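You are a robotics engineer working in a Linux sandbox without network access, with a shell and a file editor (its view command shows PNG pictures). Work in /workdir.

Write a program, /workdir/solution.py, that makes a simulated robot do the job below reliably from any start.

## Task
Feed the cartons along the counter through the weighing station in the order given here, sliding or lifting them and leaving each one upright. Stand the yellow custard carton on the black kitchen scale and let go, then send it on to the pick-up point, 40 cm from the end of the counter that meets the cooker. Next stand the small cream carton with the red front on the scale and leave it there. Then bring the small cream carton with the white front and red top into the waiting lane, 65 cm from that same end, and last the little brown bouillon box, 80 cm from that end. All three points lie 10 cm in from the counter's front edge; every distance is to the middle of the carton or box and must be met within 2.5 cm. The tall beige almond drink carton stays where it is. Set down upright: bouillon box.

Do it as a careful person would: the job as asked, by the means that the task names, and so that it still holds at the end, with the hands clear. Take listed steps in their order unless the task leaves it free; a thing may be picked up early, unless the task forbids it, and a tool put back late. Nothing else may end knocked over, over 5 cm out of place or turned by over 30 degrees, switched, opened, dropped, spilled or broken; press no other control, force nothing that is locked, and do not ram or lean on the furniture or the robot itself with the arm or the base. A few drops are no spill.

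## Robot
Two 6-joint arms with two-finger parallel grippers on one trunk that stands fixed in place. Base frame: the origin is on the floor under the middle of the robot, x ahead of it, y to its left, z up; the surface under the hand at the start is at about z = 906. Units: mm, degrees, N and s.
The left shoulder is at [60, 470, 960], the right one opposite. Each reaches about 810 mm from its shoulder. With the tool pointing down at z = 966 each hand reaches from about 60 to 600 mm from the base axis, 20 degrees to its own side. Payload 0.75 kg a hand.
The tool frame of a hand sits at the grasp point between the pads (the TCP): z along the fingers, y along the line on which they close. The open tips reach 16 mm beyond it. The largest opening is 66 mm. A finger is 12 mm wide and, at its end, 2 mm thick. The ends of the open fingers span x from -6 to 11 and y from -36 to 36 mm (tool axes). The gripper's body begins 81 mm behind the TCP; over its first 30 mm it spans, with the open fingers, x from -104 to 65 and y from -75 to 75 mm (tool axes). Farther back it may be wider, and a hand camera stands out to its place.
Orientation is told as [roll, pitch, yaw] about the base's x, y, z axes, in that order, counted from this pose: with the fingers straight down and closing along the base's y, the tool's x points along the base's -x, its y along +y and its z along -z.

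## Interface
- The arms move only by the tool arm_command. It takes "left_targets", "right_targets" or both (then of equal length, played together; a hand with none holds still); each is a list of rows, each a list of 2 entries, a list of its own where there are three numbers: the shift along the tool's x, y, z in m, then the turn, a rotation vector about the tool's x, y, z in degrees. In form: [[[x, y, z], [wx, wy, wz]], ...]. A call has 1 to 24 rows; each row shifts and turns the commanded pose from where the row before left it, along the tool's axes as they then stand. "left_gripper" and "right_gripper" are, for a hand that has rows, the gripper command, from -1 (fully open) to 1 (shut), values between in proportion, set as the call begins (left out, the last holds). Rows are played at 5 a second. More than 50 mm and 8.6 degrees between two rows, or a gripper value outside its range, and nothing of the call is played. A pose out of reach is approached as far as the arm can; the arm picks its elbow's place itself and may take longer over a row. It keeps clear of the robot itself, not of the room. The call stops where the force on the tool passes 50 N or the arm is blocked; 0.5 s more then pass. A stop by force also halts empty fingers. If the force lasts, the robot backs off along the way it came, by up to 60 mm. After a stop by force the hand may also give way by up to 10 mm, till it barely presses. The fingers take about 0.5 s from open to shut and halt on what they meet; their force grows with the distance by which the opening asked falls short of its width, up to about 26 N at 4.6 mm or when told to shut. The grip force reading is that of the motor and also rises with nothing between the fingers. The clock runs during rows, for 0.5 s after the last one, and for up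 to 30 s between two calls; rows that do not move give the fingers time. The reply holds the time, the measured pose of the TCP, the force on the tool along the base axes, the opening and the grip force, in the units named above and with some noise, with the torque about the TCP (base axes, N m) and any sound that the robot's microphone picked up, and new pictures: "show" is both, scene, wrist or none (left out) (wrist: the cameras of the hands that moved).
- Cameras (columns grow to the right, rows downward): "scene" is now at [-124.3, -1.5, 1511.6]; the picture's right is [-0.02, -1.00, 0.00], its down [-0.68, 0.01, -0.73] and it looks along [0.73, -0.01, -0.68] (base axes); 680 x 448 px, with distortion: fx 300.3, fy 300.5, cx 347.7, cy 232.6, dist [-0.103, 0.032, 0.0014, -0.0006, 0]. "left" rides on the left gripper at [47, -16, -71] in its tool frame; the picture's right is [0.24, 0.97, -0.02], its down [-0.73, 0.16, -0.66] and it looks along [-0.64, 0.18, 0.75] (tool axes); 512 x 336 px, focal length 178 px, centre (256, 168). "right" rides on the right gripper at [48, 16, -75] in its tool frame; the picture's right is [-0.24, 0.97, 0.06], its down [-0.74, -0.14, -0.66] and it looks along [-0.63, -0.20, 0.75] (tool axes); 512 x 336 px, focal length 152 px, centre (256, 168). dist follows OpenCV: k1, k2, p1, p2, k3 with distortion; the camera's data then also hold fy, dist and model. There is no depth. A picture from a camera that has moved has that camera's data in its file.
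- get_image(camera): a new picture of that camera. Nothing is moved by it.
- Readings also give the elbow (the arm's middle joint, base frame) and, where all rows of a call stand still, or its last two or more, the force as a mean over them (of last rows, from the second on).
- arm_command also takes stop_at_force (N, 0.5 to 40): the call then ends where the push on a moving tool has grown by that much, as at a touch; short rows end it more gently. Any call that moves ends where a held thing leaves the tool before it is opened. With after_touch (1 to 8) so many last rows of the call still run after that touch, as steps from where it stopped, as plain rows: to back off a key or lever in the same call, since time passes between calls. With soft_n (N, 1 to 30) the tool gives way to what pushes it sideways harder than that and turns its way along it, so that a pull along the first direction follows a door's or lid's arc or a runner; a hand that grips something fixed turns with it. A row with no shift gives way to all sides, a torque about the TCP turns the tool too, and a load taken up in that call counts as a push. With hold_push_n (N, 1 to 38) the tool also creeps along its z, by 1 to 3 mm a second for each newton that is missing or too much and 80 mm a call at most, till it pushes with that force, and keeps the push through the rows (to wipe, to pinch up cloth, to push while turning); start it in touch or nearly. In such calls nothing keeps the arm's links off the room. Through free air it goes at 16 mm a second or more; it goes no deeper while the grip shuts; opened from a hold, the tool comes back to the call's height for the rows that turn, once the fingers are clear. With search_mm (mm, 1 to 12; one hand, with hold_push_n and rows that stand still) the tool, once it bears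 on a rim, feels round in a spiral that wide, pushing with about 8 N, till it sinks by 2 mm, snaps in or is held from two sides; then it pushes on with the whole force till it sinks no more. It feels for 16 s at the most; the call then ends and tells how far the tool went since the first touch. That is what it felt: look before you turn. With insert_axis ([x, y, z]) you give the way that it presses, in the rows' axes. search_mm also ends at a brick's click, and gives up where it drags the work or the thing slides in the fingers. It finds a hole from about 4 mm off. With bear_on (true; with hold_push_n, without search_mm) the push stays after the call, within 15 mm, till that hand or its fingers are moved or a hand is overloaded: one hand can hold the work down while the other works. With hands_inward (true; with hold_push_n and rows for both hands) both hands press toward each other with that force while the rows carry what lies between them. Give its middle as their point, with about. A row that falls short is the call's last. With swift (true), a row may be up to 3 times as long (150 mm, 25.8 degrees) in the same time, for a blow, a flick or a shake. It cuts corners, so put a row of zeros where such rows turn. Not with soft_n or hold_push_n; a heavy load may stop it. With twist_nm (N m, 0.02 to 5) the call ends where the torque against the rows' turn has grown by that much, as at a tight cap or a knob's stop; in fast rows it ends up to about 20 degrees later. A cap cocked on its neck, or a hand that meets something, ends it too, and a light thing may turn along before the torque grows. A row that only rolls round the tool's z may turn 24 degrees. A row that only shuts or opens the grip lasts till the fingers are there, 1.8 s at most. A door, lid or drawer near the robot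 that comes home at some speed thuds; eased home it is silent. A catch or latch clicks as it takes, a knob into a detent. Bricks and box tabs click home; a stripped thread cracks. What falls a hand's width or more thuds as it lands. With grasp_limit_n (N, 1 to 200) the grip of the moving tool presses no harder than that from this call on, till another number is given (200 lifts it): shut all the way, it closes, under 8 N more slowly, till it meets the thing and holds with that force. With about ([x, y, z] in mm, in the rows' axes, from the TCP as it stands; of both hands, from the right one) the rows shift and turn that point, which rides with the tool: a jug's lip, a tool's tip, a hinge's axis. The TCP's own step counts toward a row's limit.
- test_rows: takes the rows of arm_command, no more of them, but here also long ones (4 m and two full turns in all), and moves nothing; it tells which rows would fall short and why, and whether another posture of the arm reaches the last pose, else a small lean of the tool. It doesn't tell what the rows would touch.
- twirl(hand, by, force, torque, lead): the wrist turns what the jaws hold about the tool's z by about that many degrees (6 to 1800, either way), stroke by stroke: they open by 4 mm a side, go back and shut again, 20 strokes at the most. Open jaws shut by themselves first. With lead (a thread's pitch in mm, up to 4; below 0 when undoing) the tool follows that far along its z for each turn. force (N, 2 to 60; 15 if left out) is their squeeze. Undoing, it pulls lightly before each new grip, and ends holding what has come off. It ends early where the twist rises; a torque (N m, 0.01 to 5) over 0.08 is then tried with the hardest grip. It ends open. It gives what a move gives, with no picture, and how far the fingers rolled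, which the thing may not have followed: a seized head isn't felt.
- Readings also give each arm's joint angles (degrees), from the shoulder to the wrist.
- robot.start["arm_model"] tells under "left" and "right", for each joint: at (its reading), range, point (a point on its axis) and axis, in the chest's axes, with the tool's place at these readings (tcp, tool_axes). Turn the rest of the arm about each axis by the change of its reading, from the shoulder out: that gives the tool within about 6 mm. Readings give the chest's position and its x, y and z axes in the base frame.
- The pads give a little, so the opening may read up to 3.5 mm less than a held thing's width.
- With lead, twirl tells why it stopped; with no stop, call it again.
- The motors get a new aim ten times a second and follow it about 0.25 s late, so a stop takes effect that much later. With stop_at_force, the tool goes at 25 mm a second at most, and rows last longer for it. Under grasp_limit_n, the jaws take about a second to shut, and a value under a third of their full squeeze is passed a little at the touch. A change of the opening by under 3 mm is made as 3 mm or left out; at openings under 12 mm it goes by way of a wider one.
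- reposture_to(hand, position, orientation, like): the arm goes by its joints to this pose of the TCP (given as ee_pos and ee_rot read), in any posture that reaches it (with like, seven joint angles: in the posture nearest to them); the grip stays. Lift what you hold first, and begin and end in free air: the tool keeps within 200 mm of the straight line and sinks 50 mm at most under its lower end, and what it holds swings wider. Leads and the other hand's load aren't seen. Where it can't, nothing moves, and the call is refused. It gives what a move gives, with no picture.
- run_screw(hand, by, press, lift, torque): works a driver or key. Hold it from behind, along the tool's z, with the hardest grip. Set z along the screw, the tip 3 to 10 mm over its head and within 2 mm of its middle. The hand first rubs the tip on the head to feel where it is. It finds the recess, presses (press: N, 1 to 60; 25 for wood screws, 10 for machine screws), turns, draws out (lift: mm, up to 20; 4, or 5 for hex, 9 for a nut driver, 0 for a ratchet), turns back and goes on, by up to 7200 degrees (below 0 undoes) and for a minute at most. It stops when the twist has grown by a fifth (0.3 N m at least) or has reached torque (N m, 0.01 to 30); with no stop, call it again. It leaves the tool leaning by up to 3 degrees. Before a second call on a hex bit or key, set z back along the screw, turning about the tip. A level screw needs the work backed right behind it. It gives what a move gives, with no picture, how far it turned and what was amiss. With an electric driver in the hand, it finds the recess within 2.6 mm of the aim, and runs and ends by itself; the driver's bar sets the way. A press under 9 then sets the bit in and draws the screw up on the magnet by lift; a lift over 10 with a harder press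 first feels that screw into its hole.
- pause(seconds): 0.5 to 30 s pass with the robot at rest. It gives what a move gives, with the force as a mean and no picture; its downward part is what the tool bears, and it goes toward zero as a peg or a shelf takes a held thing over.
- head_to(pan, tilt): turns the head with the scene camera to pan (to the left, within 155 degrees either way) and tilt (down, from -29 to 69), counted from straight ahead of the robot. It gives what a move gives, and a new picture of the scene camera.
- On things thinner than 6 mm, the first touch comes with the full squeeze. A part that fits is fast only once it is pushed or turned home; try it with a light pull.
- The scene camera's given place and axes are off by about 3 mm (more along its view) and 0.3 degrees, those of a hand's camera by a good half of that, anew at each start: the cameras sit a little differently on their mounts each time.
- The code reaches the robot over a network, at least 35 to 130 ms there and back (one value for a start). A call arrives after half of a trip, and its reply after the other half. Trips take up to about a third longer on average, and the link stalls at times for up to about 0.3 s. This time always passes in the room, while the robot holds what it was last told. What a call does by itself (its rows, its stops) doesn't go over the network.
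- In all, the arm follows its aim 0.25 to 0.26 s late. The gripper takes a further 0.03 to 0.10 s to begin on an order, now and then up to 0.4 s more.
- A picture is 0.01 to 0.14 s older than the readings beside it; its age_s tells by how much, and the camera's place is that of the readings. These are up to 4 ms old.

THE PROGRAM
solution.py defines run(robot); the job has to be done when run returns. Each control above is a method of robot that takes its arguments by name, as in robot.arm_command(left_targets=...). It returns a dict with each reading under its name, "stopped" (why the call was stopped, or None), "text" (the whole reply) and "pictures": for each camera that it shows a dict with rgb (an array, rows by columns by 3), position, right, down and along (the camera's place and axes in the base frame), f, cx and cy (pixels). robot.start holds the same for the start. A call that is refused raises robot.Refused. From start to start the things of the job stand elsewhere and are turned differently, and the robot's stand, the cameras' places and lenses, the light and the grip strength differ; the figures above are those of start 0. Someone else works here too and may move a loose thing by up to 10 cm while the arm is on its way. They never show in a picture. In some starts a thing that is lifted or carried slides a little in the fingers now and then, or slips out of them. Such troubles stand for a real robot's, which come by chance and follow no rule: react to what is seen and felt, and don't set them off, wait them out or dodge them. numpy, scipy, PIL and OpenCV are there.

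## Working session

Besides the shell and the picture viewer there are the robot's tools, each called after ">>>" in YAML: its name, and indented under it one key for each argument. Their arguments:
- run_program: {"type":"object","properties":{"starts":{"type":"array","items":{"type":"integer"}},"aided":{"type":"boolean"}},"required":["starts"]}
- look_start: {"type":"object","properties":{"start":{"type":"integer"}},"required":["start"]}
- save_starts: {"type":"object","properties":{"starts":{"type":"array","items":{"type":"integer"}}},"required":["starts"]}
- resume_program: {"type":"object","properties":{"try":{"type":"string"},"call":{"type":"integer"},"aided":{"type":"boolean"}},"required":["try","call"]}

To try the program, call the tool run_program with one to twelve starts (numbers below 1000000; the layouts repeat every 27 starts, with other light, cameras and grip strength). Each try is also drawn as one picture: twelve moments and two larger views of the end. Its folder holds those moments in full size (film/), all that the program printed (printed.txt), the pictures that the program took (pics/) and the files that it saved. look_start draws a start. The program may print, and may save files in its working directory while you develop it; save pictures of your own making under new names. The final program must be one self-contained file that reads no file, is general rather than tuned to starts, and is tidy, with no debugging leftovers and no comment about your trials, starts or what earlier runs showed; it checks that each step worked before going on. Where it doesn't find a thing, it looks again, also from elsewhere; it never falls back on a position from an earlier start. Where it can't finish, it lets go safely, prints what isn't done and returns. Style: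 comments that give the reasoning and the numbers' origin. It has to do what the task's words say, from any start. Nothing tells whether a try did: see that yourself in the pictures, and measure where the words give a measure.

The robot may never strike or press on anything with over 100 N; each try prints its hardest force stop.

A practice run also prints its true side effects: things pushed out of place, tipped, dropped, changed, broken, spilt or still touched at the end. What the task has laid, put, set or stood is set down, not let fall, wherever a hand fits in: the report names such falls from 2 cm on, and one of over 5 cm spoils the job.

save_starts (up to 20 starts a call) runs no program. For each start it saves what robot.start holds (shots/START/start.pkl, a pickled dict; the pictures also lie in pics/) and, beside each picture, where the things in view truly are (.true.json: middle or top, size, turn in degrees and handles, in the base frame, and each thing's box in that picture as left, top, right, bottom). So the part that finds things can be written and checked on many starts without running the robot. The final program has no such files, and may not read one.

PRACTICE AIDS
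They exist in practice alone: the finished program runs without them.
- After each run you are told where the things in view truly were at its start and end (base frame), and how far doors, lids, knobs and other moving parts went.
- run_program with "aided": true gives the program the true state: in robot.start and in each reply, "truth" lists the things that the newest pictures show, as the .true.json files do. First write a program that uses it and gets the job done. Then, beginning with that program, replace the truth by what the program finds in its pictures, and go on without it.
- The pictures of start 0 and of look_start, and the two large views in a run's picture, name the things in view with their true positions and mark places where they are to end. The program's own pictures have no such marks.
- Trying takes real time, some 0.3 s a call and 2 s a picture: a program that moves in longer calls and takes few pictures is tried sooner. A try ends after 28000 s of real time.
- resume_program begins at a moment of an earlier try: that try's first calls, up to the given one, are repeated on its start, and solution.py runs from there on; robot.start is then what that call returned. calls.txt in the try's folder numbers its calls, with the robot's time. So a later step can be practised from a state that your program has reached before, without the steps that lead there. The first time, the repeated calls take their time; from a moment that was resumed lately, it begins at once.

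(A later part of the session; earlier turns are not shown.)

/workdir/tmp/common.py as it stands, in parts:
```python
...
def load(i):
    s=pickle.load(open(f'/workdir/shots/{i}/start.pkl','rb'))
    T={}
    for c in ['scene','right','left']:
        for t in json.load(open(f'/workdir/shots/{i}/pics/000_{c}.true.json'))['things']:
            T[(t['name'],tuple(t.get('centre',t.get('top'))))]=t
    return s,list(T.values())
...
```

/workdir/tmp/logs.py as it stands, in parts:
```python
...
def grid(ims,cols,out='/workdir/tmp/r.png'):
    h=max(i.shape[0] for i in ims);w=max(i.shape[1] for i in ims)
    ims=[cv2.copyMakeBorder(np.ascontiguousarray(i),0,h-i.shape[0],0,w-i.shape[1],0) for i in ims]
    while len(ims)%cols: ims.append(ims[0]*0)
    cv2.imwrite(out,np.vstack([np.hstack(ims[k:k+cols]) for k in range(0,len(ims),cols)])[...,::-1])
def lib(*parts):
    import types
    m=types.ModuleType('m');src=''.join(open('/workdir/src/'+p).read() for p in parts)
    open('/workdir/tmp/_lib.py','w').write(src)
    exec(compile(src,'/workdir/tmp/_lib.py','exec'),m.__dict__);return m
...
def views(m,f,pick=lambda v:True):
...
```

```bash
cd /workdir && cat src/b_calib.py && cat src/z_dev.py && cat src/t1.py
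```

```text
class Calibration:
    """Finds the counter's height, the scene camera's error and the arms' errors together, from spots of
    granite that both the scene camera and a hand's camera have seen."""

    LEVEL = 910.0   # the counter is about this high in the base frame, give or take a centimetre
    # The errors to be expected, in mm and degrees, from the robot's description.
    SCENE_SPREAD = np.array([3, 3, 6, 0.3, 0.3, 0.3, 8])
    ARM_SPREAD = np.array([0.7, 1, 1, 3, 3, 3, 2, 2, 4, 0.2, 0.2, 0.2])

    def __init__(self):
        self.scene_error, self.level = np.zeros(6), self.LEVEL
        self.views = []

    def scene_camera(self, picture):
        return Camera(picture).nudged(self.scene_error)

    def add(self, arm, picture, scene_picture, scene_clear):
        """Takes in a hand's picture; tells whether the granite was recognised in it."""
        hand = arm.camera(picture, arm.q)
        hand_clear = 1 - outline(hand, arm.solids()[-5:-1]).astype(np.float32)
        known = sum(view[0] is arm for view in self.views) >= 2
        pairs = match_granite(self.scene_camera(scene_picture), scene_clear, hand, hand_clear, self.level,
                              10 if known else 30)
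        if pairs is not None:
            self.views.append((arm, picture, arm.q.copy(), scene_picture, *pairs))
        return pairs is not None

    def fit(self, arm, with_scene):
        """Least squares over the arm's views; the scene's part is kept once things have been located by it."""
        views = [view[1:] for view in self.views if view[0] is arm]

        def misses(x):
            arm.offsets, arm.mount_error = x[:6], x[6:12]
            if with_scene:
                self.scene_error, self.level = x[12:18], self.LEVEL + x[18]
            # The spots of one view share its errors, so each counts as if it were 2 pixels unsure.
            parts = [(arm.camera(picture, q).project(self.scene_camera(scene).onto_level(spots, self.level))
                      - pixels).ravel() / 2 for picture, q, scene, spots, pixels in views]
            return np.concatenate(parts + [x / spread])

        spread = np.r_[self.ARM_SPREAD, self.SCENE_SPREAD][:19 if with_scene else 12]
        start = np.r_[arm.offsets, arm.mount_error, self.scene_error, self.level - self.LEVEL][:len(spread)]
        return misses(least_squares(misses, start, x_scale=spread, max_nfev=8).x)


# ---- development only
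import pickle as _pk
class _Spy:
    def __init__(s, robot):
        s._r = robot; s.start = robot.start; s.Refused = robot.Refused; s.log = []; s.truth = robot.start.get('truth'); s._add('start', {}, robot.start)
    def _add(s, name, kw, r):
        r = dict(r); r.pop('text', None)
        if 'truth' in r: s.truth = r['truth']
        r['pictures'] = {k: {a: b for a, b in p.items() if a != 'rgb'} for k, p in r.get('pictures', {}).items()}
        s.log.append((name, {k: v for k, v in kw.items() if 'targets' not in k}, r))
    def note(s, tag, data): s.log.append(('note', tag, data))
    def __getattr__(s, name):
        def call(**kw):
            r = getattr(s._r, name)(**kw); s._add(name, kw, r); return r
        return call
_run = run
def run(robot):
    np.set_printoptions(precision=1, suppress=True, linewidth=200)
    spy = _Spy(robot)
    try: _run(spy)
    finally: _pk.dump(spy.log, open('log.pkl', 'wb'))


def run(robot):
    arms={s:Arm(robot,s) for s in('left','right')}
    a=arms['right'];l=arms['left']
    def go(a,p,tag=''):
        p=np.array(p,float);ps=a.arc(a.pose(),p)
        a.follow(ps)
        if not all(a.skeleton(x) is not None for x in ps): print('not ok',p)
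    def rel(a,r,sw,z,tw,t): return np.r_[(a.shoulder+r*heading(sw))[:2],z,sw+tw,t]
    for x in (l,a): x.line(np.r_[x.pose()[:2],1180,x.pose()[3:]],40)
    sw=lambda a:bearing(a.pose()[:3]-a.shoulder)
    go(l,rel(l,200,sw(l),1180,0,0));go(l,rel(l,200,45,1180,0,0))
    go(a,rel(a,200,sw(a),1180,0,0));go(a,rel(a,200,-140,1180,0,0));go(a,rel(a,380,-160,1180,0,0))
    r=robot.get_image(camera='scene')
    T=robot.truth;g=lambda n:[t for t in T if t['name']==n]
    c=g('custard carton')[0]['centre'];yaw=(g('counter worktop')+g('bouillon box'))[0]['yaw']
    r=robot.head_to(pan=bearing(np.array(c)+130*heading(yaw+180)-[-130,0,0]),tilt=45);robot.note('clean',0)
    T=robot.truth;scene=r['pictures']['scene'];cal=Calibration()
    clear=1-outline(Camera(scene),a.solids()+l.solids()).astype(np.float32)
    go(a,rel(a,200,-140,1180,0,0))
    b0=bearing(np.array(c)-a.shoulder)
    go(a,rel(a,200,b0,1180,0,0))
    for k,p in enumerate([rel(a,380,b0,1150,0,-5),rel(a,470,b0+20,1110,-40,5),rel(a,620,b0+25,1110,0,50),rel(a,420,b0+15,1110,55,10),rel(a,360,b0-15,1120,20,30)]):
        go(a,p);r=robot.get_image(camera='right');robot.note('survey','right')
        ok=cal.add(a,r['pictures']['right'],scene,clear)
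        if ok: res=cal.fit(a,True)
        else: print('no match',k)
    print('level',round(cal.level,1),g('kitchen scale pan')[0]['top'][2]-17.7,'scene',cal.scene_error,'off',a.offsets,'mount',a.mount_error,'rms',round(2*res[:-19].std(),2))
    for t in g('custard carton')+g('light cream carton'):
        c=np.array(t['centre']);az=(bearing(c-a.shoulder)+yaw+90)/2
        for tilt,back,up in ((40,110,50),(55,45,25)):
            p=np.r_[(c-back*heading(az))[:2],cal.level+136+up,az,tilt]
            if a.skeleton(p) is None: p[4]=30
            if a.skeleton(p) is None: p[4]=65
            if a.skeleton(p) is None: continue
            go(a,p);r=robot.get_image(camera='right');robot.note('look',t)
    c=np.array(g('bouillon box')[0]['centre'])
    p=np.r_[(c-30*heading(yaw+180))[:2],cal.level+165,yaw+180,0]
    if a.skeleton(p) is not None:
        go(a,np.r_[p[:2],cal.level+200,p[3:]]);go(a,p);r=robot.get_image(camera='right');robot.note('look',g('bouillon box')[0])
    robot.get_image(camera='scene')
```

```bash
cd /workdir && cat src/t2.py && cat tmp/logs.py tmp/prep.py tmp/common.py
```

```text
def run(robot):
    arms={s:Arm(robot,s) for s in('left','right')}
    a=arms['right'];l=arms['left']
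    def go(a,p,tag=''):
        p=np.array(p,float);ps=a.arc(a.pose(),p)
        a.follow(ps)
        if not all(a.skeleton(x) is not None for x in ps): print('not ok',p)
    def rel(a,r,sw,z,tw,t): return np.r_[(a.shoulder+r*heading(sw))[:2],z,sw+tw,t]
    for x in (l,a): x.line(np.r_[x.pose()[:2],1180,x.pose()[3:]],40)
    sw=lambda a:bearing(a.pose()[:3]-a.shoulder)
    go(l,rel(l,200,sw(l),1180,0,0));go(l,rel(l,200,30,1180,0,0))
    go(a,rel(a,200,sw(a),1180,0,0));go(a,rel(a,200,-90,1180,0,0))
    r=robot.get_image(camera='scene')
    g=lambda n:[t for t in robot.truth if t['name']==n]
    c=g('custard carton')[0]['centre'];yaw=(g('counter worktop')+g('bouillon box'))[0]['yaw']
    r=robot.head_to(pan=bearing(np.array(c)+130*heading(yaw+180)-[-130,0,0]),tilt=45);robot.note('clean',0)
    scene=r['pictures']['scene'];cal=Calibration()
    T0=robot.truth;pan=np.array(g('kitchen scale pan')[0]['top']);creams=sorted(g('light cream carton'),key=lambda t:-t['centre'][1]);ct=np.array(g('counter worktop')[0]['top'])
    bo=g('bouillon box')
    clear=1-outline(Camera(scene),a.solids()+l.solids()).astype(np.float32)
    b0=bearing(np.array(c)-a.shoulder)
    go(a,rel(a,200,b0,1180,0,0))
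    for k,p in enumerate([rel(a,380,b0,1150,0,-5),rel(a,470,b0+20,1110,-40,5),rel(a,620,b0+25,1110,0,50),rel(a,420,b0+15,1110,55,10),rel(a,360,b0-15,1120,20,30)]):
        go(a,p);r=robot.get_image(camera='right');robot.note('survey','right')
        ok=cal.add(a,r['pictures']['right'],scene,clear)
        if ok: res=cal.fit(a,True)
        else: print('no match',k)
    print('level',round(cal.level,1),pan[2]-17.7,'off',a.offsets,'mount',a.mount_error)
    Z=cal.level
    def now(name,near):
        robot.get_image(camera='right');c=g(name)
        if not c or min(np.hypot(*(np.array(t['centre'])-near)[:2]) for t in c)>30: robot.get_image(camera='scene');c=g(name)+c
        return min(c,key=lambda t:np.hypot(*(np.array(t['centre'])-near)[:2]))
    def at(c,base,az,t,back=0,up=0):
        s,k=np.sin(np.radians(t)),np.cos(np.radians(t))
        return np.r_[(np.r_[c[:2],0]-(8*s+back)*heading(az))[:2],base+124.5+16*k+6.5*s+up,az,t]
    def move(name,near,dest,b0,b1):
      near=np.array(near,float)
      for tries in range(4):
        az0=(bearing(near-a.shoulder)+yaw+90)/2;az1=bearing(dest-a.shoulder)
        for t in (50,55,60,65,40,30):
            if all(a.skeleton(p) is not None for p in(at(near,b0,az0,t),at(near,b0,az0,t,0,40),at(dest,b1,az1,t,0,20))): break
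        else: print('unreachable');return
        go(a,np.r_[at(near,b0,az0,t,100,60)[:4],min(t,40)] if a.skeleton(np.r_[at(near,b0,az0,t,100,60)[:4],min(t,40)]) else at(near,b0,az0,t,100,60))
        o=now(name,near);robot.note('look',o);c=np.array(o['centre'])
        if np.hypot(*(c-near)[:2])>8: print('MOVED',near,c);near=c;continue
        if o['tilt']>10: print('fallen');return
        a.line(at(c,b0,az0,t,35,22),20);a.settle(at(c,b0,az0,t,35,22),3);now(name,c);robot.note('near',o)
        a.line(at(c,b0,az0,t,3,3),12);e=a.settle(at(c,b0,az0,t));now(name,c);robot.note('at',o)
        try:
            a.grip(1);p0=a.pose();gap=a.gap
            top=max(b0,b1)+15
            p=p0+[0,0,top-b0,0,0];a.line(p,8);a.settle(p,3);o=now(name,c);robot.note('held',o)
            s=f"{name} t{t} e{e:.1f} gap {gap} lifted {o['foot_top_z'][0]-(pan[2]-18.3)-(top-Z):.0f} tilt {o['tilt']}"
            q=at(dest,b1,az1,t);q[2]=p[2]
            a.line(q,15);s+=f" arrive {(a.pose()-q)[:3]}";a.settle(q,2);o=now(name,dest);robot.note('held',o)
            s+=f" gap {a.gap} h {o['foot_top_z'][0]-(pan[2]-18.3)-(top-Z):.0f} tilt {o['tilt']}"
            q[2]=p0[2]+b1-b0-1;a.line(q,6);a.settle(q,2);o=now(name,dest);s+=f" down {o['foot_top_z'][0]-(pan[2]-18.3)-(b1-Z):.0f}"
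            a.grip(-1);a.line(at(dest,b1,az1,t,60,45),20);o=now(name,dest);robot.note('look',o)
            print(s,'end',(np.array(o['centre'])-dest)[:2],o['tilt']);return
        except Trouble as e:
            p=a.pose();o=now(name,p[:3]);print(name,'TROUBLE',e,'at',p-p0,o['centre'],o['tilt'])
            a.grip(-1);a.line(np.r_[p[:3]-40*heading(p[3])+40*UP,p[3:]],20);o=now(name,p[:3]);near=np.array(o['centre']);b0=Z+(18 if o['foot_top_z'][0]>pan[2]-8 else 0)
    G=lambda u:ct+(u-543)*heading(yaw)-208*heading(yaw+90)
    sp=pan-15*heading(bearing(pan-a.shoulder))
    move('custard carton',c,sp,Z,Z+17.7)
    move('custard carton',sp,G(400),Z+17.7,Z)
    move('light cream carton',creams[0]['centre'],sp,Z,Z+17.7)
    move('light cream carton',creams[1]['centre'],G(650),Z,Z)
    if bo:
        c=np.array(bo[0]['centre']);az=bo[0]['yaw']+180
        p=np.r_[(c-30*heading(az))[:2],Z+165,az,0]
        go(a,np.r_[p[:2],Z+200,p[3:]]);go(a,p);o=now('bouillon box',c);robot.note('look',o);c=np.array(o['centre'])
        a.line(np.r_[c[:2],Z+105,az,0],15);now('bouillon box',c);robot.note('near',o)
        p=np.r_[c[:2],Z+50,az,0];a.line(p,12);a.settle(p,2);a.grip(1,6);print('bouillon gap',a.gap)
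        try:
            p[2]+=8;a.line(p,6);a.settle(p,2);p[:2]=G(800)[:2];a.line(p,12);a.settle(p,2);o=now('bouillon box',p[:3]);robot.note('held',o);p[2]-=9;a.line(p,5);a.settle(p,2)
        except Trouble as e: print('TROUBLE',e)
        a.grip(-1);p=a.pose();p[2]=Z+190;a.line(p,20);o=now('bouillon box',p[:3]);robot.note('look',o);print('bouillon',(np.array(o['centre'])-G(800))[:2],o['tilt'])
    go(a,rel(a,200,sw(a),1180,0,0));go(a,rel(a,200,-90,1180,0,0))
    robot.get_image(camera='scene');robot.note('end',0)
import pickle,glob,os,cv2,json,numpy as np
def loadlog(d,rgb=True):
    L=pickle.load(open(d+'/log.pkl','rb'))
    files={c:sorted(glob.glob(f'{d}/pics/*_{c}.png')) for c in('scene','left','right')}
    n={c:0 for c in files}
    for name,kw,r in L:
        if name=='note': continue
        for c,p in r['pictures'].items():
            f=files[c][n[c]];n[c]+=1;p['file']=f
            assert np.allclose(json.load(open(f[:-3]+'json'))['position'],p['position'],atol=.2),f
            if rgb: p['rgb']=cv2.imread(f)[...,::-1].copy()
    return L
def grid(ims,cols,out='/workdir/tmp/r.png'):
    h=max(i.shape[0] for i in ims);w=max(i.shape[1] for i in ims)
    ims=[cv2.copyMakeBorder(np.ascontiguousarray(i),0,h-i.shape[0],0,w-i.shape[1],0) for i in ims]
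    while len(ims)%cols: ims.append(ims[0]*0)
    cv2.imwrite(out,np.vstack([np.hstack(ims[k:k+cols]) for k in range(0,len(ims),cols)])[...,::-1])
def lib(*parts):
    import types
    m=types.ModuleType('m');src=''.join(open('/workdir/src/'+p).read() for p in parts)
    open('/workdir/tmp/_lib.py','w').write(src)
    exec(compile(src,'/workdir/tmp/_lib.py','exec'),m.__dict__);return m
class Fake:
    def __init__(s,L): s.start=L[0][2]
np.set_printoptions(precision=1,suppress=True,linewidth=200)
def views(m,f,pick=lambda v:True):
    D=pickle.load(open(f,'rb'))
    for v in D['views']:
        if not pick(v): continue
        p=dict(v['p']);p['rgb']=cv2.imread(p['file'])[...,::-1].copy()
        c=m.Camera(p,v['pos'],v['axes']);h,w=p['rgb'].shape[:2]
        v['level']=D['level'];v['run']=os.path.basename(f)[:-4]
        yield c,np.unpackbits(v['mask'])[:h*w].reshape(h,w),v
"""turn a run's log into calibrated cameras + masks + truth (dataset)"""
import sys,time;sys.path.insert(0,'tmp')
from logs import *
m=lib('a_core.py','b_calib.py')
os.makedirs('data',exist_ok=True)
for d in sys.argv[1:]:
    L=loadlog(d);f=Fake(L);A={s:m.Arm(f,s) for s in('left','right')};cal=m.Calibration();V=[];tag='start'
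    for k,(n,kw,r) in enumerate(L):
        if n!='note':
            if 'right_ee_pos' in r: [x.read(r) for x in A.values()]
            for c,p in r['pictures'].items(): V.append(dict(cam=c,p=p,q={s:(x.q.copy(),x.gap) for s,x in A.items()},truth=r.get('truth',[]),tag='',k=k))
            last=r;continue
        if not isinstance(kw,str) or kw=='send': continue
        V[-1]['tag']=kw;V[-1]['info']=r
        if kw=='clean':
            scene=last['pictures']['scene'];clear=1-m.outline(m.Camera(scene),A['right'].solids()+A['left'].solids()).astype(np.float32)
        if kw=='survey':
            if cal.add(A[r],last['pictures'][r],scene,clear): cal.fit(A[r],r=='right')
    for v in V:
        for s,x in A.items(): x.q,x.gap=v['q'][s]
        if v['cam']=='scene': c=cal.scene_camera(v['p']);mask=m.outline(c,A['right'].solids()+A['left'].solids())
        else: a=A[v['cam']];c=a.camera(v['p'],a.q);mask=m.outline(c,a.solids()[-5:-1]);v['pose']=a.pose()
        v['pos'],v['axes'],v['mask']=c.position,c.axes,np.packbits(mask)
    for v in V: v['p']={k:x for k,x in v['p'].items() if k!='rgb'}
    pickle.dump(dict(level=cal.level,views=V),open('data/'+os.path.basename(d)+'.pkl','wb'));print(d,len(V),round(cal.level,1))
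import json,pickle,numpy as np,cv2,glob,os
from scipy.spatial.transform import Rotation as Ro
np.set_printoptions(precision=2,suppress=True,linewidth=200)
R0=np.diag([-1.,1,-1])
def load(i):
    s=pickle.load(open(f'/workdir/shots/{i}/start.pkl','rb'))
    T={}
    for c in ['scene','right','left']:
        for t in json.load(open(f'/workdir/shots/{i}/pics/000_{c}.true.json'))['things']:
            T[(t['name'],tuple(t.get('centre',t.get('top'))))]=t
    return s,list(T.values())
def proj(p,X):
    X=np.asarray(X,float)
    R=np.array([p['right'],p['down'],p['along']])
    c=(X-np.asarray(p['position']))@R.T
    x=c[...,0]/c[...,2];y=c[...,1]/c[...,2]
    if 'dist' in p:
        k1,k2,p1,p2,k3=p['dist'];r=x*x+y*y;g=1+r*(k1+r*(k2+r*k3))
        x,y=x*g+2*p1*x*y+p2*(r+2*x*x),y*g+p1*(r+2*y*y)+2*p2*x*y
    return np.stack([p['f']*x+p['cx'],p.get('fy',p['f'])*y+p['cy']],-1)
```

View /workdir/start0/pics/000_scene.png

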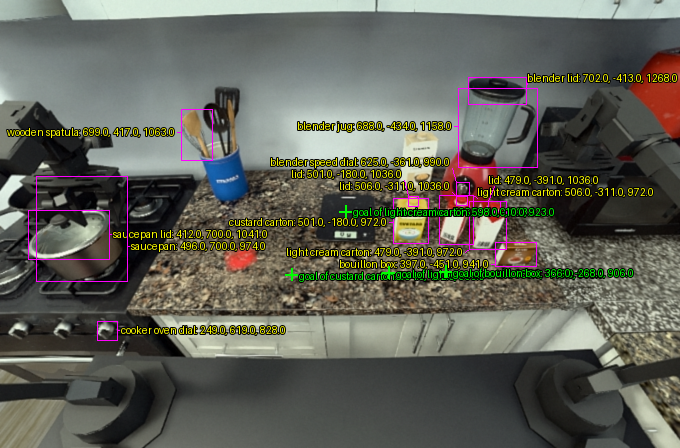

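```bash
cd /workdir && cat tmp/faces.py tmp/tab.py; python3 - <<'E'
import sys;sys.path.insert(0,'tmp')
from common import *
s,T=load(0)
for t in T: print(t)
print(s.keys())
E
ls runs/009_start0 runs/009_start0/pics | head -80
```

```text
import sys;sys.path.insert(0,'tmp')
from logs import *
m=lib('a_core.py')
best={}
for f in sorted(glob.glob('data/*.pkl')):
  for c,mask,v in views(m,f,lambda v:v['cam']=='right' and v['k']>0):
    T=v['truth'];cr=sorted([t for t in T if t['name']=='light cream carton'],key=lambda t:-t['centre'][0])
    ct=[t for t in T if t['name']=='counter worktop']
    for t in T:
        n=t['name']
        if n=='light cream carton':
            if len(cr)<2: continue
            n='red' if t is cr[0] else 'white'
        if n not in('red','white','custard carton','bouillon box','almond drink carton'): continue
        sx,sy,sz=t['size'];C=np.array(t['centre']);C[2]=t['foot_top_z'][0]+.5;ex=m.heading(t['yaw']);ey=m.heading(t['yaw']+90);h=sz-(0 if 'bou' in n else 11)
        for k,(nn,e,w,dd) in enumerate([(-ey,ex,sx,sy),(ex,ey,sy,sx),(ey,-ex,sx,sy),(-ex,-ey,sy,sx)]):
            a,b=np.meshgrid(np.arange(-55,55,.5),np.arange(145,-10,-.5)*(1 if 'alm' not in n else 1.5))
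            P=C+nn*dd/2+a[...,None]*e*(1 if 'alm' not in n else 1.5)+b[...,None]*m.UP
            core=(np.abs(a)<w/2)&(b>0)&(b<h)
            vis=c.sample(1-mask,P)[core].mean();d=c.position-(C+nn*dd/2+m.UP*h/2)
            others=[o for o in T if o is not t and ('carton' in o['name'] or 'bou' in o['name']) and np.linalg.norm(o['centre']-c.position)<np.linalg.norm(d)]
            if others:
                om=m.outline(c,[np.array(o['centre'])+m.block(*[(-s/2,s/2) for s in o['size']])@m.turn(m.UP*np.radians(o['yaw'])).T for o in others]);vis=c.sample(1-(mask|om),P)[core].mean()
            sc=vis**8*(d@nn/np.linalg.norm(d))/np.linalg.norm(d)
            if sc>best.get((n,k),(0,))[0]:
                im=c.sample(c.picture['rgb'],P).copy()
                for z in range(0,141,20): cv2.line(im,(0,290-2*z),(8,290-2*z),(0,255,0))
                for x in range(-40,41,20): cv2.line(im,(110+2*x,309),(110+2*x,301),(0,255,0))
                cv2.putText(im,n[:4]+str(k),(5,12),0,.45,(0,255,0),1);best[(n,k)]=(sc,im)
                if 'alm' in n: sz_=t['size']
print(sz_)
grid([best[k][1] for k in sorted(best)],8)
import json,pickle,numpy as np
for i in range(27):
    s=pickle.load(open(f'shots/{i}/start.pkl','rb'))
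    T={}
    for c in ['scene','right','left']:
        for t in json.load(open(f'shots/{i}/pics/000_{c}.true.json'))['things']:
            T[(t['name'],tuple(t.get('centre',t.get('top'))))]=t
    p=s['pictures']['scene']
    print(f'== {i} cam',p['position'],'f',p['f'],p['rgb'].shape,'head',s['head pan, tilt'],'L',s['left_ee_pos'],'R',s['right_ee_pos'], 'chest', s['chest position'])
    print('   '+' | '.join(f"{t['name'].split()[0]} {[int(x) for x in t.get('centre',t.get('top'))]} {[int(x) for x in t.get('size')]} {t['yaw']:.0f}" for k,t in sorted(T.items()) if t['name'] in('custard carton','light cream carton','bouillon box','kitchen scale pan','counter worktop') or 'almond' in t['name']))
{'name': 'custard carton', 'centre': [501.0, -180.0, 972.0], 'size': [75.0, 47.0, 133.0], 'yaw': -93.0, 'tilt': 0, 'foot_top_z': [905.0, 1038.0]}
{'name': 'kitchen scale pan', 'top': [598.0, -10.0, 923.0], 'size': [146.0, 140.0], 'yaw': -94.0}
{'name': 'counter worktop', 'top': [573.0, -10.0, 906.0], 'size': [1072.0, 596.0], 'yaw': -90.0}
{'name': 'light cream carton', 'centre': [506.0, -311.0, 972.0], 'size': [57.0, 57.0, 133.0], 'yaw': -34.0, 'tilt': 0, 'foot_top_z': [905.0, 1038.0]}
{'name': 'light cream carton', 'centre': [479.0, -391.0, 972.0], 'size': [57.0, 57.0, 133.0], 'yaw': -8.0, 'tilt': 0, 'foot_top_z': [905.0, 1038.0]}
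{'name': 'bouillon box', 'centre': [397.0, -451.0, 941.0], 'size': [88.0, 24.0, 72.0], 'yaw': -90.0, 'tilt': 0, 'foot_top_z': [905.0, 977.0]}
{'name': 'lid', 'centre': [479.0, -391.0, 1036.0], 'size': [27.0, 27.0, 11.0], 'yaw': -8.0, 'tilt': 0, 'foot_top_z': [1031.0, 1042.0]}
{'name': 'lid', 'centre': [506.0, -311.0, 1036.0], 'size': [27.0, 27.0, 11.0], 'yaw': -34.0, 'tilt': 0, 'foot_top_z': [1031.0, 1042.0]}
{'name': 'saucepan lid', 'centre': [412.0, 700.0, 1041.0], 'size': [180.0, 180.0, 58.0], 'yaw': 0.0, 'tilt': 0, 'foot_top_z': [1012.0, 1070.0], 'handles': [[412.0, 700.0, 1064.0]], 'box': [312, 130, 425, 207]}
{'name': 'lid', 'centre': [501.0, -180.0, 1036.0], 'size': [27.0, 27.0, 11.0], 'yaw': -93.0, 'tilt': 0, 'foot_top_z': [1031.0, 1042.0]}
{'name': 'saucepan', 'centre': [496.0, 700.0, 974.0], 'size': [344.0, 178.0, 97.0], 'yaw': 0.0, 'tilt': 0, 'foot_top_z': [925.0, 1023.0], 'handles': [[605.0, 701.0, 1011.0]], 'box': [298, 107, 413, 245]}
{'name': 'blender speed dial', 'centre': [625.0, -361.0, 990.0], 'handles': [[626.0, -362.0, 990.0]], 'moves': 'turns', 'axis': [0.83, -0.56, -0.06], 'pivot': [634.0, -368.0, 989.0], 'now': 0.0, 'shut_open': [0.0, 120.0]}
{'name': 'cooker oven dial', 'centre': [249.0, 619.0, 828.0], 'handles': [[249.0, 619.0, 828.0]], 'moves': 'turns', 'axis': [1.0, 0.0, 0.0], 'pivot': [263.0, 619.0, 828.0], 'now': 0.0, 'shut_open': [0.0, 260.0], 'box': [321, 20, 346, 45]}
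{'name': 'blender jug', 'centre': [688.0, -434.0, 1158.0], 'size': [190.0, 136.0, 205.0], 'yaw': -124.0, 'tilt': 0, 'foot_top_z': [1055.0, 1261.0], 'handles': [[641.0, -503.0, 1183.0]]}
{'name': 'blender lid', 'centre': [702.0, -413.0, 1268.0], 'size': [148.0, 144.0, 39.0], 'yaw': -124.0, 'tilt': 0, 'foot_top_z': [1248.0, 1287.0], 'handles': [[702.0, -413.0, 1281.0]]}
{'name': 'wooden spatula', 'centre': [699.0, 417.0, 1063.0], 'size': [297.0, 57.0, 11.0], 'yaw': 159.0, 'tilt': 92, 'foot_top_z': [912.0, 1214.0], 'handles': [[706.0, 414.0, 1002.0]], 'box': [166, 259, 188, 336]}
dict_keys(['stopped', 'text', 'time', 'left_ee_pos', 'left_ee_rot', 'left_wrist_force', 'left_torque', 'left_finger_gap', 'left_grasp_force', 'left_joint angles', 'left_elbow', 'right_ee_pos', 'right_ee_rot', 'right_wrist_force', 'right_torque', 'right_finger_gap', 'right_grasp_force', 'right_joint angles', 'right_elbow', 'chest position', 'chest axes', 'head pan, tilt', 'pictures', 'arm_model'])
runs/009_start0:
calls.txt
film
film.png
log.pkl
pics
printed.txt
solution.py

runs/009_start0/pics:
000_left.json
000_left.png
000_right.json
000_right.png
000_scene.json
000_scene.png
008_scene.json
008_scene.png
009_scene.json
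009_scene.png
013_right.json
013_right.png
015_right.json
015_right.png
018_right.json
018_right.png
020_right.json
020_right.png
023_right.json
023_right.png
025_right.json
025_right.png
028_right.json
028_right.png
033_right.json
033_right.png
039_right.json
039_right.png
043_right.json
043_right.png
046_right.json
046_right.png
050_right.json
050_right.png
052_right.json
052_right.png
055_right.json
055_right.png
063_right.json
063_right.png
071_right.json
071_right.png
075_right.json
075_right.png
077_right.json
077_right.png
081_right.json
081_right.png
089_right.json
089_right.png
094_right.json
094_right.png
104_right.json
104_right.png
108_right.json
108_right.png
112_right.json
112_right.png
114_right.json
114_right.png
118_right.json
118_right.png
125_right.json
125_right.png
129_right.json
129_right.png
139_right.json
139_right.png
145_right.json
145_right.png
```

```bash
cd /workdir && python3 - <<'E'
import sys;sys.path.insert(0,'tmp')
from logs import *
m=lib('a_core.py')
ims=[]
for f in sorted(glob.glob('data/*.pkl'))[:6]:
    for c,mask,v in views(m,f,lambda v:v['tag']=='clean'):
        ims.append(c.picture['rgb'])
grid(ims,2)
E
```

```text
(no output)
```

View /workdir/tmp/r.png

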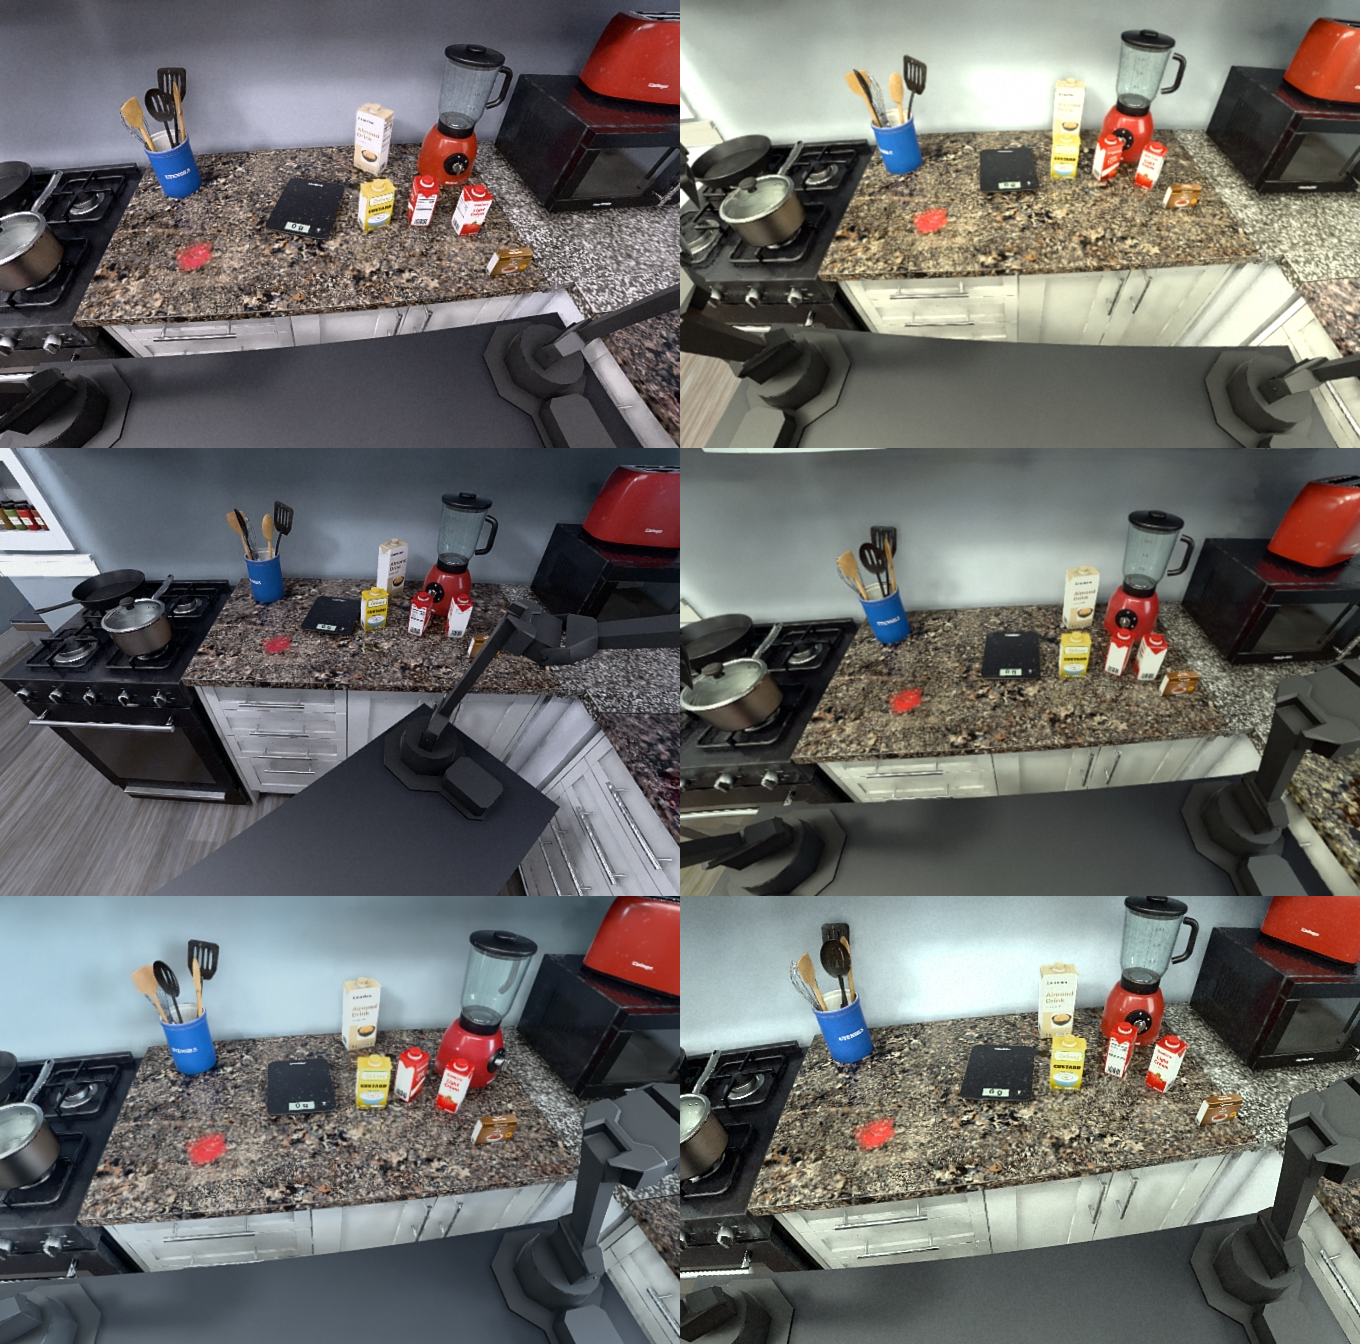

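```bash
cd /workdir && python3 - <<'E'
import sys;sys.path.insert(0,'tmp')
from logs import *
m=lib('a_core.py')
ims=[]
for f in ['data/009_start0.pkl']:
    for c,mask,v in views(m,f,lambda v:v['cam']=='right' and v['tag'] in('look','near','at','held')):
        im=c.picture['rgb'][::-1,::-1].copy();cv2.putText(im,v['tag']+str(v['k']),(5,15),0,.5,(0,255,0),1);ims.append(im)
print(len(ims))
grid([ims[i] for i in (0,1,2,3,5,6,12,13,14,18,19,20,24,25,27)if i<len(ims)],3)
E
python3 tmp/faces.py >/dev/null && cp tmp/r.png tmp/faces.png; python3 - <<'E'
import sys;sys.path.insert(0,'/workdir/tmp')
from logs import *
m=lib('a_core.py')
ims=[]
for f in ['/workdir/data/009_start0.pkl']:
    for c,mask,v in views(m,f,lambda v:v['cam']=='right' and v['tag'] in('look','near','at','held')):
        im=c.picture['rgb'][::-1,::-1].copy();cv2.putText(im,v['tag']+str(v['k']),(5,15),0,.5,(0,255,0),1);ims.append(im)
grid([ims[i] for i in (0,1,2,3,5,6,12,13,14,18,19,20,24,25,27)if i<len(ims)],3)
E
```

```text
31
```

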